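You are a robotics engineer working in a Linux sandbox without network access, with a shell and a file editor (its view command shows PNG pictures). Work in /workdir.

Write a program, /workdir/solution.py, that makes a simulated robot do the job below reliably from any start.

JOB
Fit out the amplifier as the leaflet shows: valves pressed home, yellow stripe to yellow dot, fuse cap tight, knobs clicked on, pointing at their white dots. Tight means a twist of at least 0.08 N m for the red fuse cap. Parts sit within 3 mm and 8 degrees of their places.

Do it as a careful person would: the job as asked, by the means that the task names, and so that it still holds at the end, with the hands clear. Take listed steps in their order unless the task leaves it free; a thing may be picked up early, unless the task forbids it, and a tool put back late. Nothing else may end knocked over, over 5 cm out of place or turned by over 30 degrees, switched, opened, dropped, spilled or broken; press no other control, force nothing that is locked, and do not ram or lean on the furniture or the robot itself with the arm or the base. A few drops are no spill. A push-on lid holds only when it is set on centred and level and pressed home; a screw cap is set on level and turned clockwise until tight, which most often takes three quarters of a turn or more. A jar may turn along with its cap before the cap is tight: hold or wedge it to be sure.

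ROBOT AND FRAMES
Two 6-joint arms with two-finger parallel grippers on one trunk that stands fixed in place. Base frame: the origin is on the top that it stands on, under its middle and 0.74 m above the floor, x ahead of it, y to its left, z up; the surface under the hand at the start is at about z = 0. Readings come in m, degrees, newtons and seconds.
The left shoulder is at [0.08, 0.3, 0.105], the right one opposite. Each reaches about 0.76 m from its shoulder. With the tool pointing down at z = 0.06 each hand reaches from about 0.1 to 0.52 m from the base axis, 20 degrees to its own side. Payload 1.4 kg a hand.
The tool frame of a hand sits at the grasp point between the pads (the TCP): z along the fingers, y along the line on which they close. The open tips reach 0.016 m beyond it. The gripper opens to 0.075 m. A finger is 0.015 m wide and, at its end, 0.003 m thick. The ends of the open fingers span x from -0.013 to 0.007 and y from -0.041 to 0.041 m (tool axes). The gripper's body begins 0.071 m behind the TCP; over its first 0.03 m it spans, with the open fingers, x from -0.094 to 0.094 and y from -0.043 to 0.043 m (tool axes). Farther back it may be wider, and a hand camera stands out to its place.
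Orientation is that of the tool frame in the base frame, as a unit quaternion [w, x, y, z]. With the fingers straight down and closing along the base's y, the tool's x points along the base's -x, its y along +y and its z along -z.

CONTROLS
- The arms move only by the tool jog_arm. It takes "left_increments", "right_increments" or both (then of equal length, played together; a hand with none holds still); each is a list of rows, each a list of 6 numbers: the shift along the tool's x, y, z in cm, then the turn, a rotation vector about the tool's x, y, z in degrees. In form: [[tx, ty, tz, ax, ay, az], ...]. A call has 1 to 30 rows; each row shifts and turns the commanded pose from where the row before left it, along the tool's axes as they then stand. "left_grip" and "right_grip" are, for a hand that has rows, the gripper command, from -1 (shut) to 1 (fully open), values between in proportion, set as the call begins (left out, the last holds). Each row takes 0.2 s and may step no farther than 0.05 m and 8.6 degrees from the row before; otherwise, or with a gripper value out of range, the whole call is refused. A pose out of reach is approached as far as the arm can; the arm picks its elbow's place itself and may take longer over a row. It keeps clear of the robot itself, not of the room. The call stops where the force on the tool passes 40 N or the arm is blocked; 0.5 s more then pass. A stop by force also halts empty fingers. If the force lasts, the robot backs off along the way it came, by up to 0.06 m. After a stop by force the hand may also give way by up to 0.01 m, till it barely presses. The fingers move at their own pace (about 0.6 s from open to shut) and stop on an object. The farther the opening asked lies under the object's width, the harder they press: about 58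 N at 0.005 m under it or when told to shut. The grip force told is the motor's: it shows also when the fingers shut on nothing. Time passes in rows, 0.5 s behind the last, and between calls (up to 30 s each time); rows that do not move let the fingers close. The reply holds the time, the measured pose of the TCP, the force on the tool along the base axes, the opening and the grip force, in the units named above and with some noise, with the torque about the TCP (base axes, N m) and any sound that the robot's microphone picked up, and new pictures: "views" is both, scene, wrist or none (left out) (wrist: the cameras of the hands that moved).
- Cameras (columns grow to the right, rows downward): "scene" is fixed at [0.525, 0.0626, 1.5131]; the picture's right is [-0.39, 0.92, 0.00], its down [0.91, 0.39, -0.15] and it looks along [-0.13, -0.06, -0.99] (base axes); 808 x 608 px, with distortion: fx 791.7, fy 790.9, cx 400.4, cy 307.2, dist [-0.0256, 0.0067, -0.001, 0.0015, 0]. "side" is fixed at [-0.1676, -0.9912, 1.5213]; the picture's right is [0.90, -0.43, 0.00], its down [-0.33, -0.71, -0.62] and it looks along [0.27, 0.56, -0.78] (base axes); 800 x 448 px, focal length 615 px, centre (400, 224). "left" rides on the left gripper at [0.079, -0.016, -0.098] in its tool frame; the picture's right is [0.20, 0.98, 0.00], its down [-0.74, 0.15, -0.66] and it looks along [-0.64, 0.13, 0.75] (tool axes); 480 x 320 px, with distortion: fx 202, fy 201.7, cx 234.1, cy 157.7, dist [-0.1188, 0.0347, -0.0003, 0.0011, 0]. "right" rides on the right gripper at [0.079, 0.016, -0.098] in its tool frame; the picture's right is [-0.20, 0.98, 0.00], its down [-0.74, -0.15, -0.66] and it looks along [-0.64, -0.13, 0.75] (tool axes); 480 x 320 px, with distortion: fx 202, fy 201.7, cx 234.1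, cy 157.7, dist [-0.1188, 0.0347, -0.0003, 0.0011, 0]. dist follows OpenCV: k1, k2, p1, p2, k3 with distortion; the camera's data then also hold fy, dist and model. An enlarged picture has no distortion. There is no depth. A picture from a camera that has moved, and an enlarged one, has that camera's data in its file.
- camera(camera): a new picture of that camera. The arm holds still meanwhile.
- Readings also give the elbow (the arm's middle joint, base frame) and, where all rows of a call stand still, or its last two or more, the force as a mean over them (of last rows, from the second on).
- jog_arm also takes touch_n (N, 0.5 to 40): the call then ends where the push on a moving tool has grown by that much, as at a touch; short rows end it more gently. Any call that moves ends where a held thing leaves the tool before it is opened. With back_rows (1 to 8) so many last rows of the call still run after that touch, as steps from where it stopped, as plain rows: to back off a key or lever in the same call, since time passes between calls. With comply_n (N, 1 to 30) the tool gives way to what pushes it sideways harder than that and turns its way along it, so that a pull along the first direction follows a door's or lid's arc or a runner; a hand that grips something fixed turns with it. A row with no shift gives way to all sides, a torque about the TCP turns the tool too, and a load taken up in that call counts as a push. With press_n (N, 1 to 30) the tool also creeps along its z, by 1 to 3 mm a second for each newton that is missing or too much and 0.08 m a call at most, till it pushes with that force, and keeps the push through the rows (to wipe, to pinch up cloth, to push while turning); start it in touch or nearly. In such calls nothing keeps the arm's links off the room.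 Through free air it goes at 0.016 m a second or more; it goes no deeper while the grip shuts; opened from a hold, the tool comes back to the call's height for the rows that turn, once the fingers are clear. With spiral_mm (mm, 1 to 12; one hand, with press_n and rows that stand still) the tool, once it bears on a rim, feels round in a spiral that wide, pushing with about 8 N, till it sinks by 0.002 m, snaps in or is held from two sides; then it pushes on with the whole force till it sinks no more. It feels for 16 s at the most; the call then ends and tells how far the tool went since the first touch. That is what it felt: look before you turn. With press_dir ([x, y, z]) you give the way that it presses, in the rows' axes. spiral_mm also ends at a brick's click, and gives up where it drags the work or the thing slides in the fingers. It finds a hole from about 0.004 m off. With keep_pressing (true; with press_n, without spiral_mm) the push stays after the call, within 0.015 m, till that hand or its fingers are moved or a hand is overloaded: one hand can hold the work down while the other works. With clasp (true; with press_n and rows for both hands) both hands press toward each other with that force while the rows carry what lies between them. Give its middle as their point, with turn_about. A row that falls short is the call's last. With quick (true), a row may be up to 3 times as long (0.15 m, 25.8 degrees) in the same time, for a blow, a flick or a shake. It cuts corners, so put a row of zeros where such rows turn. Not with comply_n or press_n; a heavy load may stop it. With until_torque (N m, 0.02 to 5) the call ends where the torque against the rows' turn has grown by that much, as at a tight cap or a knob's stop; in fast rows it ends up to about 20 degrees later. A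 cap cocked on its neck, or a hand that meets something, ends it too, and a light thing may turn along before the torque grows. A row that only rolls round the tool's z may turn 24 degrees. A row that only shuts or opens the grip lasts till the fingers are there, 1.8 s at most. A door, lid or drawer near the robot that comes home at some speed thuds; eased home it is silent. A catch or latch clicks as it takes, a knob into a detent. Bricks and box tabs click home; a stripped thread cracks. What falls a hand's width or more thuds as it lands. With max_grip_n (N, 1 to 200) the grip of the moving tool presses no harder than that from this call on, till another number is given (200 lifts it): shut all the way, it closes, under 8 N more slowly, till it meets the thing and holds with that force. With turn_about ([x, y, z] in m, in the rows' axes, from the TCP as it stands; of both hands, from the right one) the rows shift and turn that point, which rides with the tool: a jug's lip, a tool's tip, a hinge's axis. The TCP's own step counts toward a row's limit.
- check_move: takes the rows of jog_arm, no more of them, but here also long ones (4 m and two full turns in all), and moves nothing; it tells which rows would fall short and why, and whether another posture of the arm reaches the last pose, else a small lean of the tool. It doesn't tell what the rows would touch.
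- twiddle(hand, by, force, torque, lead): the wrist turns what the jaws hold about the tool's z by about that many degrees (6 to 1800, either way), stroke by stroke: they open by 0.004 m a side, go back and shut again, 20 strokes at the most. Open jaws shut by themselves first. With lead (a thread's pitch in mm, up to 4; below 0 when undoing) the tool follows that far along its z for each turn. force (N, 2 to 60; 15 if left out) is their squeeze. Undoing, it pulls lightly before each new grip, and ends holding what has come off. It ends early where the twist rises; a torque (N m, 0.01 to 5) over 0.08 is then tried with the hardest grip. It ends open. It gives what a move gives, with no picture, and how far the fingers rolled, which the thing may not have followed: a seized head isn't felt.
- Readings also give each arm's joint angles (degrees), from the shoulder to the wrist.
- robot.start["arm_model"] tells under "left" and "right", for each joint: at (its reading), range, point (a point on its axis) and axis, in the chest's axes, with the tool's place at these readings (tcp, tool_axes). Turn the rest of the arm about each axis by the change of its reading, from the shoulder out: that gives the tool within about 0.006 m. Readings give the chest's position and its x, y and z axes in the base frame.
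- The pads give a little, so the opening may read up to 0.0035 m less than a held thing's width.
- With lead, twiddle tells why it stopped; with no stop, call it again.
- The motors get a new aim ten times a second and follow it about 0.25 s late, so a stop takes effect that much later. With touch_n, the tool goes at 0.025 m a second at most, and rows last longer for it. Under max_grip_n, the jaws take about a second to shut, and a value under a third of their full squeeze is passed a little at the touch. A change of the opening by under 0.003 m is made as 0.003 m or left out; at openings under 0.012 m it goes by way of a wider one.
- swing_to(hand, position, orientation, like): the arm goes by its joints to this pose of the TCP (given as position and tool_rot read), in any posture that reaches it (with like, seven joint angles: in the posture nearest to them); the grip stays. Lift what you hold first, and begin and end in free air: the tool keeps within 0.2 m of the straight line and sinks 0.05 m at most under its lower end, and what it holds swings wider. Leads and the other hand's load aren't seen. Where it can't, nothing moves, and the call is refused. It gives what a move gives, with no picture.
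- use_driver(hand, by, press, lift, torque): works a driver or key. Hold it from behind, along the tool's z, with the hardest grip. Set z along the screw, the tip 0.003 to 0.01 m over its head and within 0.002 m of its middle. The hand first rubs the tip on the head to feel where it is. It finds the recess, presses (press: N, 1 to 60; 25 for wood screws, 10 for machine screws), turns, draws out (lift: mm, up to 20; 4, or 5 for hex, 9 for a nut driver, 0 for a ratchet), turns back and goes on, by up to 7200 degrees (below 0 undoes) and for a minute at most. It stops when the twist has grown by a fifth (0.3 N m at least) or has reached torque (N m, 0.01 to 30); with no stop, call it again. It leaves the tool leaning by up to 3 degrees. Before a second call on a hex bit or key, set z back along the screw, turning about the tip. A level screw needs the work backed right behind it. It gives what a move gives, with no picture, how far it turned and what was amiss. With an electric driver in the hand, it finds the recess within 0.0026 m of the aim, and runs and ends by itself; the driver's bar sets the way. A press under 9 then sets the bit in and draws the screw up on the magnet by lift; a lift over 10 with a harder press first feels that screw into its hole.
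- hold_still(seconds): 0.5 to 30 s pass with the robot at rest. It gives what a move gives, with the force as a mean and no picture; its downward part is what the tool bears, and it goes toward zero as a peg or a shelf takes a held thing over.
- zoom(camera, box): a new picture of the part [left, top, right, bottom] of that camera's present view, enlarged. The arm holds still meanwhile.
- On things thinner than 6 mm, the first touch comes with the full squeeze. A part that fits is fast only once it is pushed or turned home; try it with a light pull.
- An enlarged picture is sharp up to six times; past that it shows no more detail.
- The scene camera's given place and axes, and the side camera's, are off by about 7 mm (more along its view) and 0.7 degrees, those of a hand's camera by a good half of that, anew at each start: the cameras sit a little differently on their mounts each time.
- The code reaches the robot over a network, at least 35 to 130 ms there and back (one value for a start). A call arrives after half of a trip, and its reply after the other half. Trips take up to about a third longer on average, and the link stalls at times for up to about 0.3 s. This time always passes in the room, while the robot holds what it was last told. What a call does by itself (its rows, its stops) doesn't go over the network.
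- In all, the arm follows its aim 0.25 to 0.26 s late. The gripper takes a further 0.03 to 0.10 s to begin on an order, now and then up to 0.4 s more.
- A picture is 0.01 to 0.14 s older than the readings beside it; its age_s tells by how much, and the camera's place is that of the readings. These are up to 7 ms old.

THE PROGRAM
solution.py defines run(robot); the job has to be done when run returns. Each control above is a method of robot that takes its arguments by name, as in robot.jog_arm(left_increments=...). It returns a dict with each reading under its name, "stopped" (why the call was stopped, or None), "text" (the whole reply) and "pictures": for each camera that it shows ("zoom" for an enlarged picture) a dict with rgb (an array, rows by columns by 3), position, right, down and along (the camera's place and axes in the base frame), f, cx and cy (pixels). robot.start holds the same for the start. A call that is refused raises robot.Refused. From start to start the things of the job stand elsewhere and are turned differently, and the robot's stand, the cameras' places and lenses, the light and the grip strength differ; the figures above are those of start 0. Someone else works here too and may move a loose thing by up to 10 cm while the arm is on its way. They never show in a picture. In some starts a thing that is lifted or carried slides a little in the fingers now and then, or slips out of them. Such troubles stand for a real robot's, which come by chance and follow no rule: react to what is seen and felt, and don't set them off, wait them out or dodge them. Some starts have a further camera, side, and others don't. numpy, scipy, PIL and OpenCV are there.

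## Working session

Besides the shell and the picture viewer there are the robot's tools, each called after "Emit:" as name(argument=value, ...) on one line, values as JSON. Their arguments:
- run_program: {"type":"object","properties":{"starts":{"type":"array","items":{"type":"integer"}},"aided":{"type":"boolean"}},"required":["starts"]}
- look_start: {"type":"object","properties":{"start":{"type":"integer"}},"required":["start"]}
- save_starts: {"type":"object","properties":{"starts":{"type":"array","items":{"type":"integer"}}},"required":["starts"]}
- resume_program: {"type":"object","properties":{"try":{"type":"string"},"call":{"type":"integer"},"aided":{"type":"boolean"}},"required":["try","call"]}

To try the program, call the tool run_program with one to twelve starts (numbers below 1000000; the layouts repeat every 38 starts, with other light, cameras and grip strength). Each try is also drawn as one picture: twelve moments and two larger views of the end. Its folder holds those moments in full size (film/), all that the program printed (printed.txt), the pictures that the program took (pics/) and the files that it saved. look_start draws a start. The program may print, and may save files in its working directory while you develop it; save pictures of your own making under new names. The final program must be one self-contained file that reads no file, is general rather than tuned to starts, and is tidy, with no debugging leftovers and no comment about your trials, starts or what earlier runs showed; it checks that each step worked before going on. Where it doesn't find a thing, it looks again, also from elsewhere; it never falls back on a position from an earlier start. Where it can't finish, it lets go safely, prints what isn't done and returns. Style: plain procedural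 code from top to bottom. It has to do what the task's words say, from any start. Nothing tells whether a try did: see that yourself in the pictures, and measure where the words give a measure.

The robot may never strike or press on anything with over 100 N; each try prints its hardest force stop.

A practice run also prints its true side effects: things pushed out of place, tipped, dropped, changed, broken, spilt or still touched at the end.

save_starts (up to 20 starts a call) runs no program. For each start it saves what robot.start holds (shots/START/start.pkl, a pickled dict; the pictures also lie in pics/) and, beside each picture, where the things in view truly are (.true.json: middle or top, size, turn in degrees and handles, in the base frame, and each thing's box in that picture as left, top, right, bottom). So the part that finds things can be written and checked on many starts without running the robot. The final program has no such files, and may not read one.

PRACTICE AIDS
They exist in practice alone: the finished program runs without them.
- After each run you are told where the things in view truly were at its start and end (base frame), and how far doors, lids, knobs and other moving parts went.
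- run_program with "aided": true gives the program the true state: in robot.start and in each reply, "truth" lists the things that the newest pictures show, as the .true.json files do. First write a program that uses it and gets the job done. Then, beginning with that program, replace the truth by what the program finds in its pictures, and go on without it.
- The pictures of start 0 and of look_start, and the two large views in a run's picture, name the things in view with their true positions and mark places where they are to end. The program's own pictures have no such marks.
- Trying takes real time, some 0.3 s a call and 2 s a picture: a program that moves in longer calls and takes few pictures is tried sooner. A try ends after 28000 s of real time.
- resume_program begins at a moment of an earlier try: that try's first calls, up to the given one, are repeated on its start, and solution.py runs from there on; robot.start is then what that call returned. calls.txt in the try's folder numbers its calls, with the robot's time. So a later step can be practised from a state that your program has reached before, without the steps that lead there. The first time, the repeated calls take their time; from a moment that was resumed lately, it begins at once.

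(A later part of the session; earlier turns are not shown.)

```bash
cd /workdir; sed -n 245,309p src/g_planning.py; cat tools/zw.py
```

```text
                      for _, hand, grip, opening, more in options])
    totals, tried = along.min(0) + ways + np.maximum(3 - room / (8 * MM), 0) ** 2, []
    totals[:, :2] = np.inf
    while np.isfinite(totals).any() and len(tried) < 10:
        way, step = np.unravel_index(totals.argmin(), totals.shape)
        tried.append((totals[way, step] + 2 * min(taking_costs(item, poses[way, step]).min(), 15), way, step))
        totals[length(moves - moves[way, step]) < 0.02] = np.inf
    if not tried:
        return None
    cost, way, step = min(tried)
    _, hand, grip, opening, _ = options[along[:, way, step].argmin()]
    return SimpleNamespace(cost=cost, item=item, hand=hand, grip=grip, opening=opening, move=moves[way, step])


def choose_place(route):
    """The best pose in which to leave the part as it is now held, and whether that is its seat.

    After two failures the seat is left for another grip, after three only the table will do.
    """
    item, grip = route.item, inverse(S.arm[route.hand].hold)
    unready = route.tries > 2 or route.fallen or (item.kind in MARKED and item.mark != "exact")
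    for choice in range(3):
        ahead = prospects(item, route.seat, choice)
        sites, remaining = ahead.sites, ahead.remaining
        remaining[1:] = np.minimum(remaining[1:], 99)
        remaining[0] += np.inf if unready else 0
        remaining[[route.tries > 3 and in_block(item.kind, site) is not None for site in sites]] = np.inf
        total = leaving_costs(route.hand, item, sites, grip, route.width) + remaining
        site, spin = np.unravel_index(total.argmin(), total.shape)
        if total.min() < (4 + 7 * choice if choice < 2 else np.inf):
            return sites[site] @ turn(2, SPINS[spin]), site == 0
    return any_place(route), False


def any_place(route):
    """A pose in which to leave a part low over the table, leaning as it now hangs in the fingers."""
    hand, item, arm = route.hand, route.item, S.arm[route.hand]
    pose = tool(hand) @ arm.hold
    x, y, _ = carry(pose, HEIGHT[item.kind] / 2 * UP)
    pose = shift([-x, -y, 3 * MM - lowest(hand, arm.joints, load_balls(hand))]) @ pose
    poses = np.concatenate([shift(spot) @ turn(2, SPINS) @ pose for spot in table_spots(item, 20)])
    costs = grip_costs(hand, item, poses, inverse(arm.hold), 0.02, route.width + 8 * MM)
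    if not np.isfinite(costs).any():
        raise Setback(f"there is no place for the {NAMES[item.kind]}")
    route.tries = max(route.tries, 4)
    return poses[costs.argmin()]


def in_block(kind, pose):
    """The block in which a part at this pose stands, if any."""
    blocks = [item for item in S.things if item.kind in HOLES]
    return next((block for block in blocks if overlap(kind, lifted(pose, -0.02), [block]) > 0), None)


NAMES = {"tall": "tall valve", "short": "short valve", "fat": "fat valve", "can": "screening can", "fuse": "fuse",
         "cap": "fuse cap", "knob": "knob"}


def seats():
    """The parts' kinds and seats, in the chassis frame, in the order of the leaflet's steps."""
    valves = zip(["tall"] * 4 + ["fat"] + ["short"] * 2, shift(SOCKETS) @ turn(2, -np.pi / 2))
    cans = [("can", shift([x, y, PLATE])) for x, y, _ in SOCKETS[5:]]
    fuse = [("fuse", shift(HOLDER - 18 * MM * UP)), ("cap", shift(HOLDER - 7 * MM * UP))]
    knobs = [("knob", shift(shaft - 12 * MM * UP) @ turn(2, np.pi / 2)) for shaft in SHAFTS]
    return list(valves) + cans + fuse + knobs
"""usage: zw.py RUN t0 t1 [cols] [width] -- contact sheet of wrist pictures and whole scene pictures"""
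import sys
src=open('/workdir/tools/replay.py').read().split("if __name__")[0];exec(src)
t0,t1=map(float,sys.argv[2:4]);cols=int(sys.argv[4]);w=int(sys.argv[5]);ims=[]
for c,t,p in run_pics(sys.argv[1]):
    if t0<=t<=t1:
        j=picture(p)
        if j['position'][2]>.9 and j['f']>1000: continue
        im=cv2.resize(j['rgb'],(w,w*2//3),interpolation=cv2.INTER_AREA);cv2.putText(im,'%d %.0fs'%(c,t),(4,14),0,.45,(255,255,0),2);ims.append(im)
print(len(ims));sheet(ims,cols)
```

```bash
cd /workdir; export OMP_NUM_THREADS=1 OPENBLAS_NUM_THREADS=1; python3 tools/zw.py 054_start316 1120 1330 6 260; cp view/a.png view/b.png; python3 tools/zw.py 054_start314 1250 1610 8 200; grep -n "" runs/054_start316/calls.txt | awk -F'[ ,]+' '{print}' | sed -n 1,3p
```

```text
13
100
1:1 5.8 s jog_arm
2:2 11.6 s jog_arm
3:3 11.7 s zoom
```

View /workdir/view/b.png

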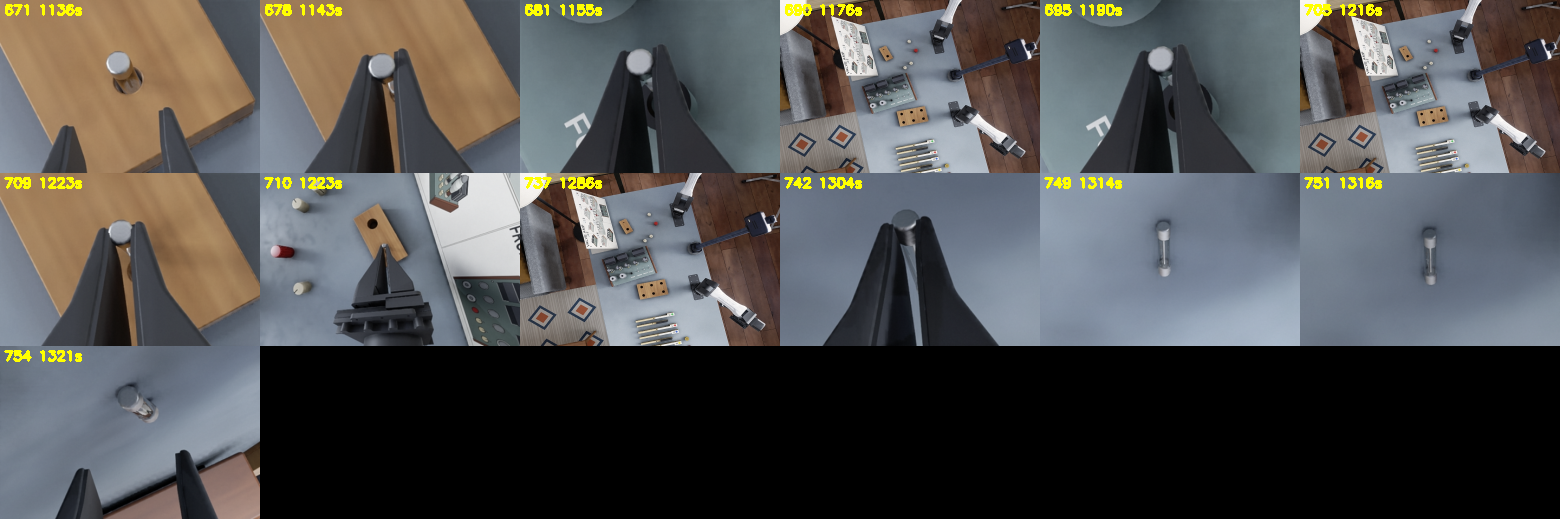

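View /workdir/view/a.png

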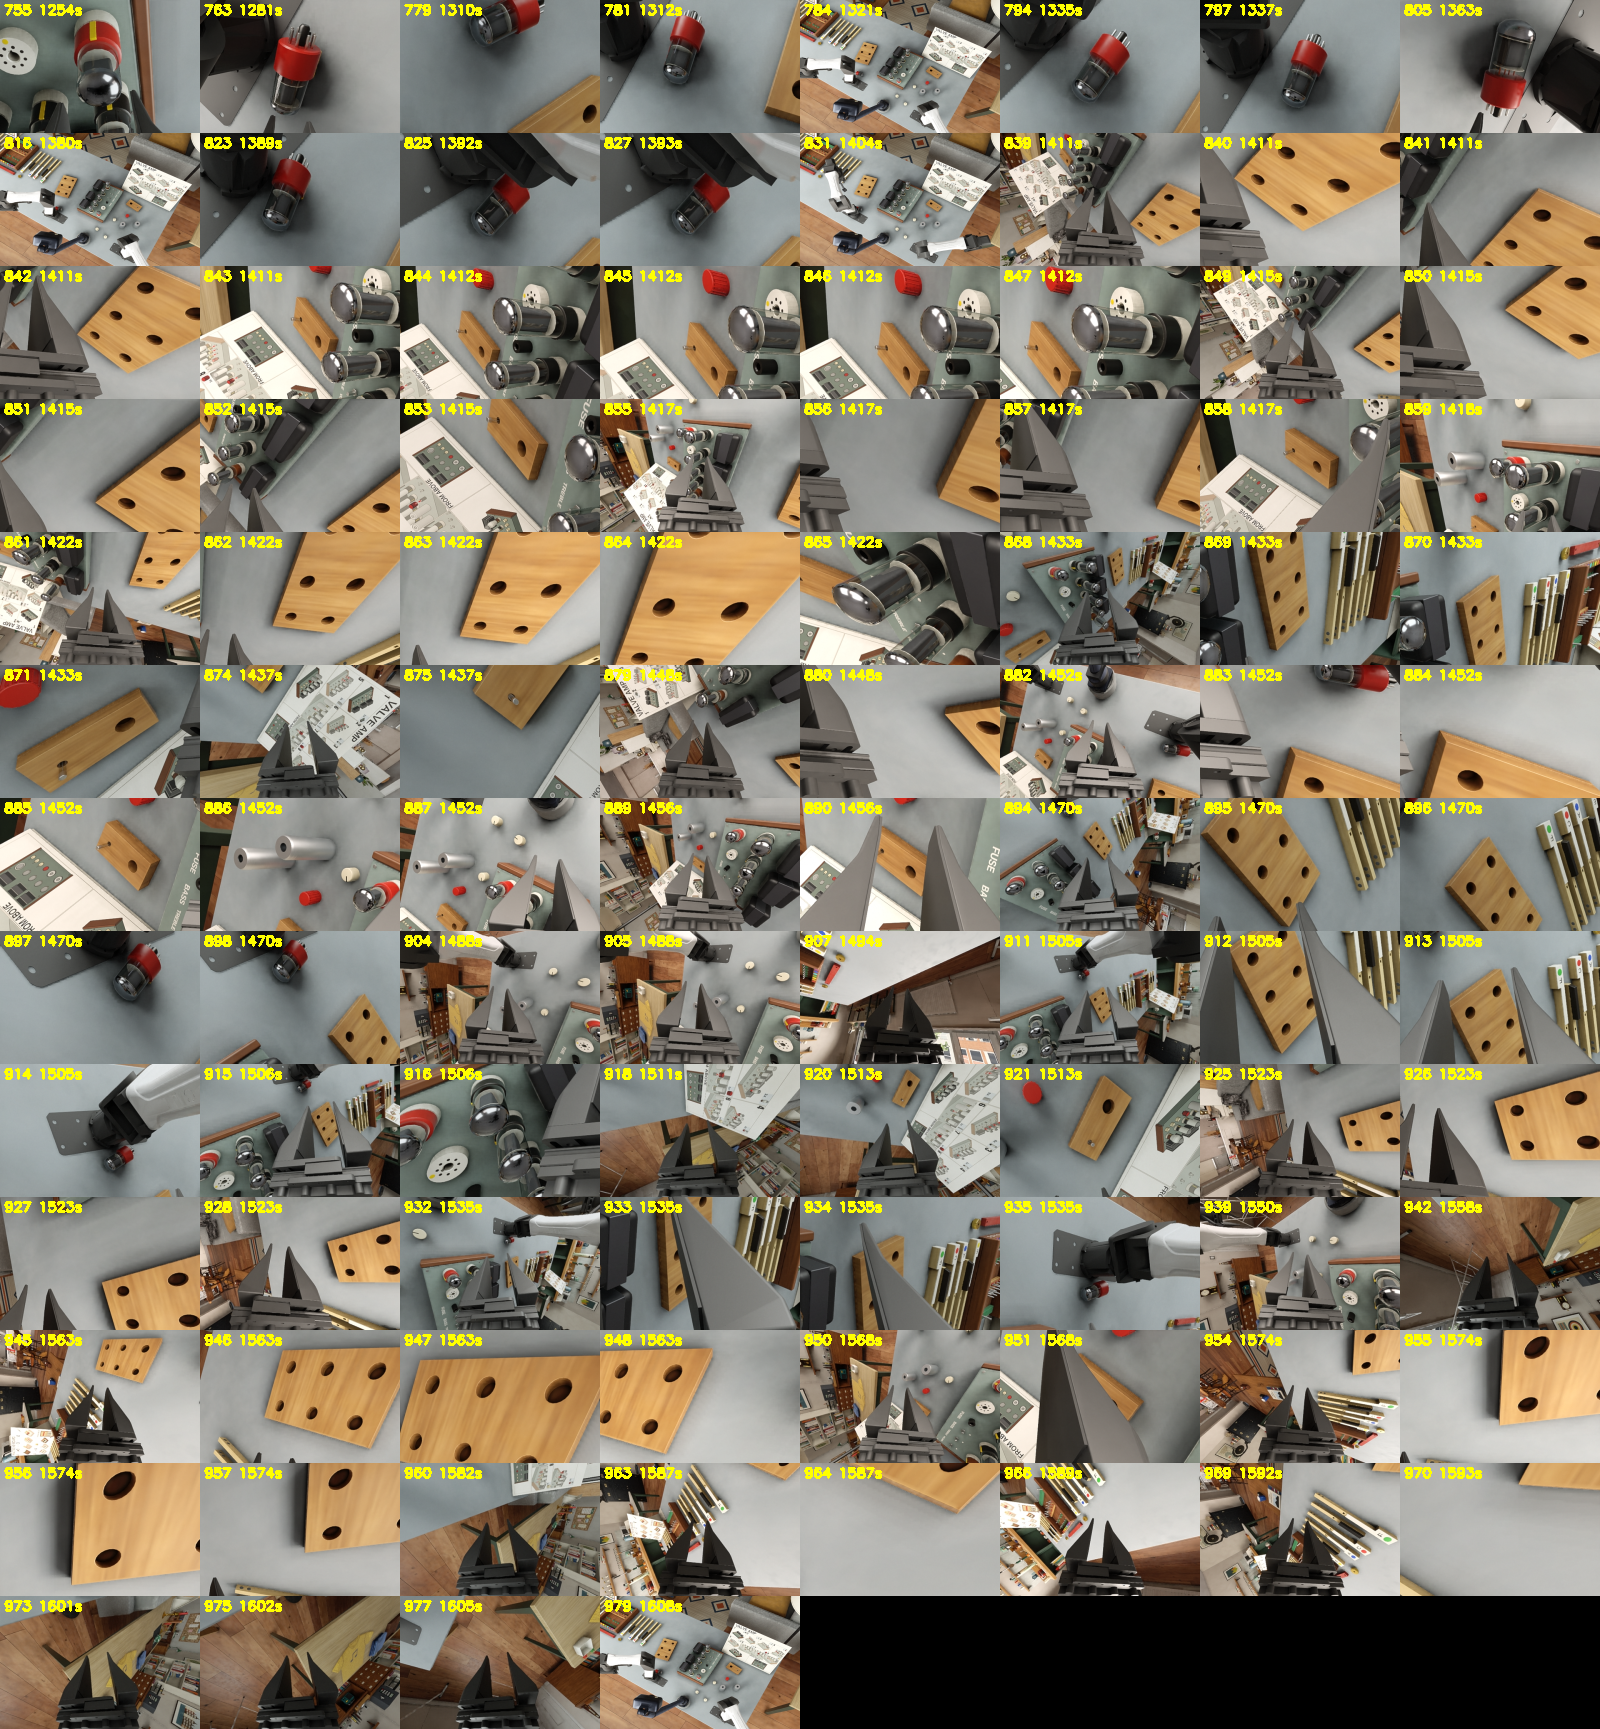

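```bash
cd /workdir; export OMP_NUM_THREADS=1 OPENBLAS_NUM_THREADS=1; python3 tools/zw.py 054_start316 1130 1225 3 520; cp view/a.png view/b.png; sed -n 668,712p runs/054_start316/calls.txt | tr '\n' ';'; echo; python3 tools/zw.py 054_start314 1275 1395 4 400; sed -n 760,828p runs/054_start314/calls.txt | tr '\n' ';'; cat src/f_finding.py
```

```text
8
668 1134.0 s jog_arm;669 1134.8 s swing_to;670 1135.6 s jog_arm;671 1135.7 s zoom;672 1136.6 s jog_arm;673 1137.6 s jog_arm;674 1138.6 s jog_arm;675 1140.8 s jog_arm;676 1141.8 s jog_arm;677 1142.8 s jog_arm;678 1142.9 s zoom;679 1150.9 s jog_arm;680 1154.5 s jog_arm;681 1154.6 s zoom;682 1155.5 s jog_arm;683 1158.5 s jog_arm;684 1160.5 s jog_arm;685 1162.3 s jog_arm;686 1163.7 s jog_arm;687 1165.5 s jog_arm;688 1173.2 s jog_arm;689 1176.2 s jog_arm;690 1176.3 s zoom;691 1176.4 s zoom;692 1176.6 s zoom;693 1185.9 s jog_arm;694 1189.5 s jog_arm;695 1189.6 s zoom;696 1190.4 s jog_arm;697 1193.4 s jog_arm;698 1195.6 s jog_arm;699 1198.9 s jog_arm;700 1200.7 s jog_arm;701 1202.1 s jog_arm;702 1203.9 s jog_arm;703 1212.1 s jog_arm;704 1215.5 s jog_arm;705 1215.6 s zoom;706 1215.8 s zoom;707 1216.0 s zoom;708 1222.7 s jog_arm;709 1222.8 s zoom;710 1222.9 s zoom;711 1223.8 s jog_arm;712 1225.6 s jog_arm;
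11
760 1278.9 s jog_arm;761 1280.2 s jog_arm;762 1281.0 s jog_arm;763 1281.0 s zoom;764 1281.9 s jog_arm;765 1282.8 s jog_arm;766 1283.6 s jog_arm;767 1284.6 s jog_arm;768 1285.3 s jog_arm;769 1287.3 s jog_arm;770 1288.8 s jog_arm;771 1290.6 s jog_arm;772 1291.5 s jog_arm;773 1292.3 s jog_arm;774 1293.3 s jog_arm;775 1300.5 s jog_arm;776 1301.7 s jog_arm;777 1308.3 s jog_arm;778 1309.4 s jog_arm;779 1309.5 s zoom;780 1312.3 s jog_arm;781 1312.4 s zoom;782 1319.7 s jog_arm;783 1320.7 s jog_arm;784 1320.7 s zoom;785 1320.8 s zoom;786 1321.0 s zoom;787 1321.1 s zoom;788 1321.4 s zoom;789 1321.5 s zoom;790 1321.8 s zoom;791 1332.5 s jog_arm;792 1333.8 s jog_arm;793 1334.6 s swing_to;794 1334.6 s zoom;795 1336.1 s jog_arm;796 1336.8 s swing_to;797 1336.9 s zoom;798 1350.6 s jog_arm;799 1352.0 s jog_arm;800 1353.2 s jog_arm;801 1360.4 s jog_arm;802 1361.4 s jog_arm;803 1362.1 s swing_to;804 1362.9 s jog_arm;805 1362.9 s zoom;806 1364.8 s jog_arm;807 1365.5 s jog_arm;808 1366.5 s jog_arm;809 1367.4 s jog_arm;810 1368.4 s jog_arm;811 1369.2 s jog_arm;812 1371.1 s jog_arm;813 1372.8 s jog_arm;814 1373.6 s swing_to;815 1379.7 s jog_arm;816 1379.8 s zoom;817 1379.9 s zoom;818 1380.1 s zoom;819 1380.2 s zoom;820 1380.4 s zoom;821 1387.6 s jog_arm;822 1388.8 s jog_arm;823 1388.8 s zoom;824 1391.7 s jog_arm;825 1391.8 s zoom;826 1393.2 s jog_arm;827 1393.2 s zoom;828 1397.9 s jog_arm;

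# ---------------------------------------------------------------- finding things

# Ranges of log brightness, log red over green and log green over blue, against the table's grey.
COLOURS = {
    "dull": ((-9, 0.1), (-0.25, 0.42), (-0.25, 0.42)),
    "red": ((-9, 9), (0.75, 9), (-0.3, 0.5)),
    "brown": ((-1.8, -0.2), (0.37, 0.85), (0.2, 0.85)),
    "wood": ((-1.3, 0.4), (0.12, 0.5), (0.2, 0.7)),
    "cream": ((-0.9, 9), (0.0, 0.2), (0.05, 0.27)),
    "plain": ((-9, 9), (-0.2, 0.16), (-0.2, 0.14)),
}
# Coloured stretches of each part in mm: from and to which height, radius, and by which radius the colour has ended.
PATCHES = {
    "tall": [("black", 2, 19.5, 15.7, 21), ("glassy", 26, 86, 14, 23)],
    "short": [("red", 2, 19.5, 15.7, 21), ("glassy", 26, 54, 13, 22)],
    "fat": [("brown", 2, 19.5, 15.7, 21), ("glassy", 26, 96, 15, 30)],
    "can": [("spot", 79, 79, 4.5, 12)],
    "knob": [("cream", 3, 16, 12, 18)],
    "cap": [("red", 3, 23, 12.5, 19)],
}
STOCK = {"large block": 1, "small block": 1, "tall": 4, "fat": 1, "short": 2, "can": 2, "fuse": 1, "cap": 1, "knob": 3}
WORK_AREA = lattice(np.arange(0, 0.72, 0.003), np.arange(-0.78, 0.78, 0.003), [0])
TILES = lattice(np.arange(0.1, 0.75, 0.2), np.arange(-0.6, 0.65, 0.2), [0])
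LEANS = {"tall": (92, 25), "short": (97, 30), "fat": (98, 83, 25)}
BORES = {"knob": (3.5, 8), "cap": (7, 10.5)}  # the radii in mm of the hole underneath and of the face round it


def table_grey(view, logs):
    """The table's colour in a picture of log colours: the commonest among the near greys."""
    table = sample(view, WORK_AREA[::23], logs)
    table = table[np.isfinite(table[:, 0])]
    table = table if len(table) > 30 else logs[::6, ::6].reshape(-1, 3)
    table = table[np.ptp(table, axis=1) <= max(0.4, np.percentile(np.ptp(table, axis=1), 10))]
    grey = np.median(table[table.mean(1) >= np.percentile(table.mean(1), 30)], 0)
    for width in (0.1, 0.06, 0.04):
        off = table - grey
        grey += np.average(off, 0, np.exp(-(np.ptp(off, axis=1) / width) ** 2 - (off.mean(1) / 0.3) ** 2) + 1e-12)
    return grey


def colour_maps(view):
    """How much each pixel of a view has each colour, from 0 to 255."""
    logs = np.log(cv2.GaussianBlur(np.float32(view.rgb), (0, 0), 0.6) + 12)
    red, green, blue = cv2.split(logs - table_grey(view, logs))
    light = (red + green + blue) / 3
    maps = dict.fromkeys(COLOURS, 1.0)
    for colour, ranges in COLOURS.items():
        for tint, (low, high), soft in zip((light, red - green, green - blue), ranges, (0.3, 0.06, 0.05)):
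            maps[colour] *= np.clip(np.minimum(tint - low, high - tint) / soft + 0.5, 0, 1)
    width = max(3 * MM * view.f / view.pose[2, 3] * -view.pose[2, 2], 1.2)
    grain = cv2.GaussianBlur(np.abs(light - cv2.GaussianBlur(light, (0, 0), width)), (0, 0), width)
    raised = cv2.morphologyEx(light, cv2.MORPH_TOPHAT, np.ones((int(6 * width) * 2 + 1,) * 2))
    dull, plain = maps.pop("dull"), maps.pop("plain")
    maps.update(glassy=np.clip(grain / 0.1 - 0.2, 0, 1) * dull, black=np.clip(-light / 0.9 - 0.25, 0, 1) * dull,
                spot=np.clip((cv2.GaussianBlur(light, (0, 0), 3 * width) - light) / 0.15 - 0.3, 0, 1),
                table=plain * ((raised < 0.2) | (light < 0.1)))
    maps = {colour: np.uint8(255 * image) for colour, image in maps.items()}
    for base in ("black", "brown", "red"):  # closed over the stripe and over highlights
        maps[base] = cv2.morphologyEx(maps[base], cv2.MORPH_CLOSE, np.ones((int(width) * 2 + 3,) * 2))
    return maps


def coloured(view, colour, points):
    """How much a view has a colour at these points, from 0 to 1; NaN outside the picture."""
    view.colours = view.colours or colour_maps(view)
    return sample(view, points, view.colours[colour]) / 255


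def share(view, colour, points):
    """The share of each set of points (..., m, 3) that falls on a colour."""
    return np.nan_to_num(coloured(view, colour, points)).mean(-1)


def rings(radius, heights, count=12):
    angles, z = lattice(np.arange(count) * 2 * np.pi / count, heights).T
    return np.c_[radius * np.cos(angles), radius * np.sin(angles), z] * MM


def probes(kind, pose):
    """For each colour of a thing, points in its frame that show it and points round about that do not."""
    if kind in HOLES:
        half, along = SOLIDS[kind][0][1], (-0.8, -0.4, 0, 0.4, 0.8)
        edge = np.vstack([lattice(along, (-1, 1), [0]), lattice((-1, 1), along, [0])])
        return [("wood", edge * (half - 5 * MM) + BLOCK_TOP * UP, edge * (half + 8 * MM) + BLOCK_TOP * UP)]
    found = []
    for colour, bottom, top, radius, beyond in PATCHES[kind]:
        level = rings(1, [0]) / MM @ pose[:3, :3]
        outside = (level * beyond + np.outer((top + bottom) / 2 + (top - bottom) * 0.3 * level[:, 2], UP)) * MM
        inside = rings(0.7 * radius, np.linspace(bottom + 1, top - 1, 3 + int((top - bottom) / 20)), 6)
        found.append((colour, inside, outside[np.abs(level[:, 2]) < 0.8]))
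    return found


def contrast(view, kind, poses):
    """How well the colours of a thing stand out at each of some poses that lean alike, up to 1."""
    scores = [share(view, colour, carry(poses, inside)) * (1 - 0.8 * share(view, colour, carry(poses, outside)))
              for colour, inside, outside in probes(kind, poses[0])]
    return np.prod(scores, 0) ** (1 / len(scores))


def resting(kind, tilt):
    """The pose of a thing that rests at a tilt on the plane z = 0, its middle over the origin."""
    if not tilt:
        return np.eye(4)
    pose = turn(1, tilt) @ shift(-HEIGHT[kind] / 2 * UP)
    profile = np.array([(radius, 0, z) for z0, r0, z1, r1, _ in SIDES[kind] for z, radius in ((z0, r0), (z1, r1))]
                       + [(radius, 0, z) for z, radius, _ in RIMS[kind]]) * MM
    return lifted(pose, -carry(pose, profile)[:, 2].min())


def ground(points):
    """Height of the table, a block or the chassis under each point."""
    heights = np.zeros(len(points))
    for item in S.things:
        if item.kind == "chassis" or item.kind in HOLES:
            over = (np.abs(carry(inverse(item.pose), points)[:, :2]) < SOLIDS[item.kind][0][1][:2]).all(1)
            heights[over] = PLATE if item is S.chassis else BLOCK_TOP
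    return heights


def guesses(view, kind, tilt, places):
    """Poses at a tilt at which a picture's colours suggest a thing, the best first."""
    rest, block, things = resting(kind, tilt), kind in HOLES, solid_things() + fixed_things()
    colour, inside, _ = probes(kind, rest)[0]
    key = carry(rest, inside.mean(0))
    steep = 0 < tilt < 60 * DEG
    spots = places + np.outer(0 if block or steep else ground(places), UP)
    radii = (SOLIDS[kind][0][1][:2].min() / MM - 6, 110) if block else (3, 30)  # on the thing, and round it
    probe = key[2] * UP + rings(radii[0], [0], 5)
    spots = spots[in_batches(lambda some: share(view, colour, some[:, None] + probe), spots, 10000) > 0.4]
    spots = spots[in_sight(view, spots + key[2] * UP, things)]
    inner, outer = (spots[:, None] + key[2] * UP + rings(radius, [0]) for radius in radii)
    merit = share(view, colour, inner) * (1 - share(view, colour, outer)) ** 0.5
    spots = spots[np.argsort(-merit)[:min((merit > 0.3).sum(), 3000)]]
    angles = np.arange(0, 180, 4) if block else np.arange(0, 360, 9) if tilt else np.zeros(1)
    turned = turn(2, angles * DEG) @ shift(-key * [1, 1, 0]) @ rest
    poses = (np.float32(shift(spots)) @ np.float32(turned[:, None])).reshape(-1, 4, 4)
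    scores = in_batches(lambda some: contrast(view, kind, some), poses) if len(poses) else np.zeros(0)
    poses, kept = poses[np.argsort(-scores)[:min((scores > 0.25).sum(), 20000)]], []
    depth = overlap(kind, poses, things)
    poses = poses[(depth < 8 * MM) & ((depth > -9 * MM) | (not steep))]  # a steep valve leans on something
    while len(poses) and len(kept) < (6 if block else 4 + STOCK[kind] * (10 if tilt > 1 else 3)):
        kept.append(from_vector(to_vector(poses[0])))
        ends = carry(inverse(poses[0]) @ poses, np.outer([0, HEIGHT[kind]], UP))
        poses = poses[length((ends - ends[0]) * [1, 1, 0.7]).max(1) > (0.02 if block else 0.014)]
    return kept


def oblongs(view, kind, spot):
    """Merits and poses round a spot at which a picture's edges suggest a part that lies on its side."""
    radius, half = SOLIDS[kind][0][2], HEIGHT[kind] / 2
    step, angles, merits = np.sqrt(radius * MM) / 2.5, np.arange(0, 180, 9) * DEG, []
    places, cells = plane_points(shift(spot), 0.1 + half, step), plane_points(np.eye(4), 1.3 * half, step)[..., :2]
    places[..., 2] = radius + ground(places.reshape(-1, 3)).reshape(places.shape[:2]) * (kind == "fuse")
    slope = np.stack(np.gradient(ndimage.gaussian_filter(np.log(sample(view, places).mean(-1) + 25), 0.8)), -1)
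    for axes in turn(2, angles)[:, :2, :2]:
        strength = np.nan_to_num(np.abs(slope @ axes))
        strength = np.maximum(strength - 0.7 * strength[..., ::-1], 0)
        strength = np.float32(strength / (strength + 0.04))
        edges = [(0, (end * half, 0), (1.5 * step, 0.8 * radius)) for end in (-1, 1)]
        edges += [(1, centre, (0.3 * half, step)) for centre in lattice((-0.7 * half, 0.7 * half), (-radius, radius))]
        strips = [(way, (np.abs(cells @ axes - centre) < size).all(-1)) for way, centre, size in edges]
        backing = [cv2.filter2D(strength[..., way], -1, strip / strip.sum()) + 0.1 for way, strip in strips]
        merits.append(np.prod(backing, 0))
    merits = np.array(merits) ** (1 / 6)
    k, i, j = np.nonzero((merits == ndimage.maximum_filter(merits, (5, 7, 7), mode="wrap")) & (merits > 0.4))
    poses = shift(places[i, j] - radius * UP) @ turn(2, angles[k]) @ resting(kind, np.pi / 2)
    return [(merit, pose) for merit, pose, place in zip(merits[k, i, j], poses, places[i, j])
            if np.abs(place - spot)[:2].max() < 0.102 and overlap(kind, pose, solid_things() + fixed_things()) < 2 * MM]


def solid_things(*spared):
    spared = [getattr(item, "stands_for", item) for item in spared]
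    return [item for item in S.things if item.kind != "clutter" and not any(item is other for other in spared)]


def tipped(pose):
    return abs(pose[2, 2]) < np.cos(10 * DEG)


def refit(item, views, spread, height=0.0):
    """Fit a resting thing to pictures; returns how well its edges and its colour agree with them.

    It keeps its height and lean unless a doubt of the `height` is given.
    """
    axis, lies = item.pose[:3, 2], tipped(item.pose)
    frame = shift(middle(item)) @ turn(2, np.arctan2(axis[1], axis[0]))
    swivel = spread / 0.1 if item.kind in HOLES else 2 * spread / HEIGHT[item.kind] * lies
    tipping = (1.5 * DEG if item.home else 0.75 * swivel * (height > 0)) * (item.kind in VALVES)
    doubt = np.maximum([spread * (1 + lies), spread, height, tipping * (lean(item.pose) < 1), tipping, swivel], 1e-6)
    item.pose, edges = fit_outline(item, views, frame, doubt, solid_things(item))
    return edges * np.clip(0.6 + 0.7 * colour_match(item, views), 0, 1)


def settle(item, views, spread, height):
    """Refit a thing from several starts round about and keep the best."""
    steps = np.vstack([np.zeros(3), rings(3 * spread / MM, [0], 6)])
    trials = [stand_in(item, pose=shift(step) @ item.pose) for step in steps]
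    scores = [refit(trial, views, spread, height) for trial in trials]
    item.pose = trials[np.argmax(scores)].pose
    return refit(item, views, 1.5 * MM, height)


def slack(item):
    """The doubt of a loose thing's height: none if it stands, some if it lies and may lean on something."""
    return 1.2 * MM * tipped(item.pose)


def colour_match(item, views):
    """The share of a thing's visible face that has its main colour."""
    if item.kind == "fuse" or (item.kind == "can" and lean(item.pose) > 1):
        return 1.0
    colour, points, _ = probes(item.kind, item.pose)[0]
    inward = points
    if item.kind not in HOLES:
        _, bottom, top, radius, _ = PATCHES[item.kind][0]
        points, inward = (rings(radius + extra, np.linspace(bottom, top, 5), 24) for extra in (0.5, -0.8))
    points, inward, others = carry(item.pose, points), carry(item.pose, inward), solid_things(item)
    values = np.concatenate([coloured(view, colour, inward)[facing(view, points, item) & in_sight(view, points, others)]
                             for view in views])
    return np.nansum(values) / (np.isfinite(values).sum() + 2)


def overlap(kind, poses, things):
    """How deep a thing at one or more poses reaches into any of these things."""
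    heights = np.linspace(0.2, 0.8, 5) * HEIGHT[kind]
    radii = np.minimum(0.8 * SOLIDS[kind][0][2], 0.8 * np.minimum(heights, heights[::-1]))
    return -gap(carry(poses, np.outer(heights, UP)), radii, things, -1.0, 0.01)


def enlarged(views, spot):
    """An enlarged view round a spot: one of these, or a new one, which is added."""
    for view in views[1:]:
        if length(view.spot - spot) < MM:
            return view
    views.append(look(views[0].camera, around(spot, 0.17 if views[0].camera == "scene" else 0.12)))
    views[-1].spot = spot
    return views[-1]


def closer(views, item):
    """An enlarged view that shows a thing well, if the first of these views shows it at all."""
    points = around(corners(item), 8 * MM)
    for view in views[1:]:
        if (np.abs(project(view, points) / view.size - 0.5) < 0.5).all():
            return view
    return enlarged(views, np.round(middle(item), 1)) if in_sight(views[0], points).any() else views[0]


def fallen(views, kind):
    """Poses in which a part other than a valve may lie on its side."""
    if kind in ("knob", "cap"):
        return [pose @ turn(2, angle) @ resting(kind, np.pi / 2)
                for pose in guesses(views[0], kind, 0, WORK_AREA) for angle in np.arange(0, 180, 30) * DEG]
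    near = length(TILES - views[0].pose[:3, 3]) < (2 if views[0].camera == "scene" else 0.5)
    found = [entry for spot in TILES[near] if in_sight(views[0], spot + rings(70, [0])).mean() > 0.3
             for entry in oblongs(enlarged(views, spot), kind, spot)]
    poses = [pose for _, pose in sorted(found, key=lambda entry: -entry[0])[:20]]
    return poses + [reversed_pose(kind, pose) for pose in poses if kind == "can"]


def left_in_sockets(kind):
    """Poses in which a valve may have stayed behind in a socket, short of home."""
    poses = [lifted(S.chassis.pose @ seat, height) for other, seat in seats() if other == kind
             for height in (3 * MM, 8 * MM)]
    return [pose for pose in poses if overlap(kind, pose, solid_things()) < 3 * MM]


def candidates(views, kind, odd):
    """Things of a kind that may be in these views; if asked also in `odd` poses, as after a fall."""
    if kind == "fuse":
        poses = [item.pose @ shift(FUSE_HOLE - 14 * MM * UP) for item in S.things if item.kind == "small block"]
    else:
        poses = [pose for tilt in LEANS.get(kind, [0]) if odd or not 0 < tilt < 60
                 for pose in guesses(views[0], kind, tilt * DEG, WORK_AREA[::2 if kind in HOLES else 1])]
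    if kind == "small block":
        poses += [pose @ turn(2, np.pi) for pose in poses]
    if kind == "tall":  # dark all over, so that its ends are easily mistaken
        poses += [pose @ shift(0.078 * UP) @ turn(0, np.pi) for pose in poses if lean(pose) > 60 * DEG]
    if odd and kind in S.strayed:
        poses += left_in_sockets(kind) if kind in VALVES else fallen(views, kind)
    return [thing(kind, pose) for pose in poses]


def holes():
    return [item.pose @ shift(hole) for item in S.things if item.kind in HOLES for hole in HOLES[item.kind]]


def best_valve(pose, views, spread):
    """The kind of valve that best explains the pictures at a pose, and its score."""
    trials = [thing(kind, pose) for kind in VALVES]
    scores = [refit(trial, views, spread) + 0.08 * (missing(trial.kind) > 0) for trial in trials]
    return trials[np.argmax(scores)], max(scores)


def find_in_holes(views, needed):
    """Add the valves that cover holes of the blocks."""
    found = []
    for hole in holes() if any(map(missing, VALVES)) else []:
        rim, view = carry(hole, rings(13, [0.5], 24)), closer(views, thing("short", hole))
        if (bare := share(view, "wood", rim)) < 0.9:
            found.append((*best_valve(hole, [view], 1.5 * MM), needed if bare < 0.6 else 0.6))
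    for item, score, least in sorted(found, key=lambda entry: -entry[1]):
        seen = in_sight(views[0], carry(item.pose, rings(13, [0.5], 24)), solid_things())
        if score > least and overlap(item.kind, item.pose, solid_things()) < 3 * MM and seen.mean() > 0.3:
            item.score = score  # dev
            S.things.append(item)


def missing(kind):
    return max(STOCK[kind] - sum(item.kind == kind for item in S.things), 0)


def alike(item, other, distance):
    """Whether two things are of one kind and lie much the same."""
    return (item.kind == other.kind and length(middle(other) - middle(item)) < distance
            and (item.kind in VALVES or abs(item.pose[:3, 2] @ other.pose[:3, 2]) > 0.9))


def find(views, kinds, needed, odd=False):
    """Add what these views show of the things that are missing."""
    found = []
    for kind in filter(missing, kinds):
        for item in candidates(views, kind, odd):
            view = closer(views, item)
            score = refit(item, [view], 3 * MM, slack(item))
            known = (any(best > score and alike(item, other, 4 * MM) for best, other in found)
                     or any(alike(item, other, 0.015) for other in S.ghosts))
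            if score > 0.2 if kind in HOLES else score > 0.4 and not known:
                score = settle(item, [view], (1 if kind == "fuse" and tipped(item.pose) else 3) * MM, slack(item))
                found.append((score, item))
    for score, item in sorted(found, key=lambda entry: -entry[0]):
        score -= 0.15 * (item.kind == "can")  # much else looks a little like one
        others = [other for other in solid_things() if item.kind != "fuse" or other.kind not in HOLES]
        if score > needed and missing(item.kind) and overlap(item.kind, item.pose, others) < 3 * MM:
            item.score = score  # dev
            S.things.append(item)


def reversed_pose(kind, pose):
    return pose @ shift(HEIGHT[kind] * UP) @ turn(0, np.pi)


def turn_right_way(item, views):
    """Turn a part end for end if its dark hole shows at the other end, or not at its own; returns whether it did."""
    inner, outer = BORES[item.kind]
    disc, signs = np.vstack([rings(inner * scale, [-0.3]) for scale in (0.3, 0.6, 0.9)]), 0.0
    for view in views:
        for pose, sign in ((item.pose, 1), (reversed_pose(item.kind, item.pose), -1)):
            hole, face = carry(pose, disc), carry(pose, rings(outer, [-0.3]))
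            if (facing(view, hole, item) & in_sight(view, hole, solid_things(item))).mean() > 0.7:
                dark = (sample(view, hole).mean(1) < 0.75 * np.nanmedian(sample(view, face).mean(1))).mean()
                signs += sign * min(dark - 0.22, 0.22) * (pose[:3, 2] @ unit(view.pose[:3, 3] - hole[0])) ** 2
    item.signs = signs  # dev
    if signs < 0:
        item.pose, item.mark = reversed_pose(item.kind, item.pose), "unseen"
    return signs < 0


def map_clutter(view):
    """Map what stands on the table besides the job's own things."""
    origin = shift([0, -0.8, 0])
    shape = np.rint(2 * SOLIDS["clutter"][0][1][:2] / CELL).astype(int)
    cells = carry(origin, lattice(np.arange(shape[0]), np.arange(shape[1]), [0]) * CELL)
    taken = np.all([coloured(view, "table", cells + z * UP) < 0.5 for z in (0.006, 0.018)], 0)
    known = solid_things() + fixed_things()
    for z in (0.002, 0.018):
        taken[taken] = in_batches(lambda some: (gap(toward_eye(view, some), 0.0, known, -1.0, 0.01) > 4 * MM)
                                  & in_sight(view, some), cells[taken] + z * UP)
    taken = ndimage.binary_closing(ndimage.binary_opening(taken.reshape(shape), np.ones((3, 3))), np.ones((19, 19)))
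    distance = (ndimage.distance_transform_edt(~taken) - ndimage.distance_transform_edt(taken)) * CELL
    S.things = solid_things() + [thing("clutter", origin, map=distance)]


def stripe_profile(item, view, spins):
    """How yellow a valve's base is at each spin, and how squarely that side faces the camera."""
    poses = item.pose @ turn(2, spins)
    points = carry(poses, lattice([16.4], [0], np.linspace(2, 19, 8)) * MM)
    rays = unit(view.pose[:3, 3] - points.mean(1))
    square, across = (poses[:, :3, 0] * rays).sum(1), unit(np.cross(rays, item.pose[:3, 2]))
    seen = in_sight(view, points.reshape(-1, 3), solid_things(item)).reshape(len(spins), -1) & (square > -0.05)[:, None]
    aside = (poses[:, :3, 0] * across).sum(1)[:, None, None]
    beyond = points + across[:, None] * (20 * np.sign(aside) - 16.4 * aside) * MM  # just past the base's edge
    red, green, blue = np.moveaxis(np.nan_to_num(sample(view, np.stack([points, beyond]))) + 10, -1, 0)
    beside = np.percentile(green[0][seen] if seen.any() else green[0], 25)
    yellow, behind = np.clip([np.log(green / beside) / 0.5, (red / blue - 1.1) / 0.2,
                              ((green - blue) / np.maximum(red - blue, 1) - 0.55) / 0.15], 0, 1).prod(0)
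    yellow *= 1 - behind * (np.abs(aside[:, 0]) > 0.85)
    return (yellow * seen).sum(1) / np.maximum(seen.sum(1), 4), square


def pointer_profile(item, view, spins):
    """How plainly a dark line runs over a knob's top at each spin, and how squarely the top faces the camera."""
    line = lattice(np.arange(-3, 3.1, 0.25), np.linspace(2.5, 10, 8), [18.2])[:, [1, 0, 2]] * MM
    points = carry(item.pose @ turn(2, spins), line)
    seen = in_sight(view, points.reshape(-1, 3), solid_things(item)).reshape(len(spins), -1, 8)[:, 8:-8]
    light = np.log(np.nan_to_num(sample(view, points)).mean(-1) + 15).reshape(len(spins), -1, 8)
    ridge = np.minimum(light[:, :-16], light[:, 16:]) - ndimage.uniform_filter1d(light, 7, axis=1)[:, 8:-8]
    square = item.pose[:3, 2] @ unit(view.pose[:3, 3] - middle(item)) - 0.25
    return (ridge * seen).mean(2).max(1), np.full(len(spins), square)


def measure_spin(item, view):
    """Turn a valve or knob about its axis so that its mark lies toward +x; False if the mark does not show."""
    spins = np.arange(0, 360, 1.5) * DEG
    profile, square = (pointer_profile if item.kind == "knob" else stripe_profile)(item, view, spins)
    profile = ndimage.gaussian_filter1d(profile, 1.5, mode="wrap")
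    offsets = wrap(spins - spins[profile.argmax()])
    crest = np.maximum(profile - 0.5 * profile.max(), 1e-9) * (np.abs(offsets) < 25 * DEG)
    plain = np.average(square, weights=crest) > (0.28 if profile.max() > 0.9 else 0.35)
    item.profile = round(profile.max(), 2), round(np.average(square, weights=crest), 2), round(wrap(spins[profile.argmax()] + np.average(offsets, weights=crest)) / DEG)  # dev
    shows = profile.max() > (0.5 if item.kind == "knob" else 0.68)
    if shows and (plain or item.mark == "unseen"):
        item.pose = item.pose @ turn(2, spins[profile.argmax()] + np.average(offsets, weights=crest))
        item.mark = "exact" if plain else "rough"
    return shows
```

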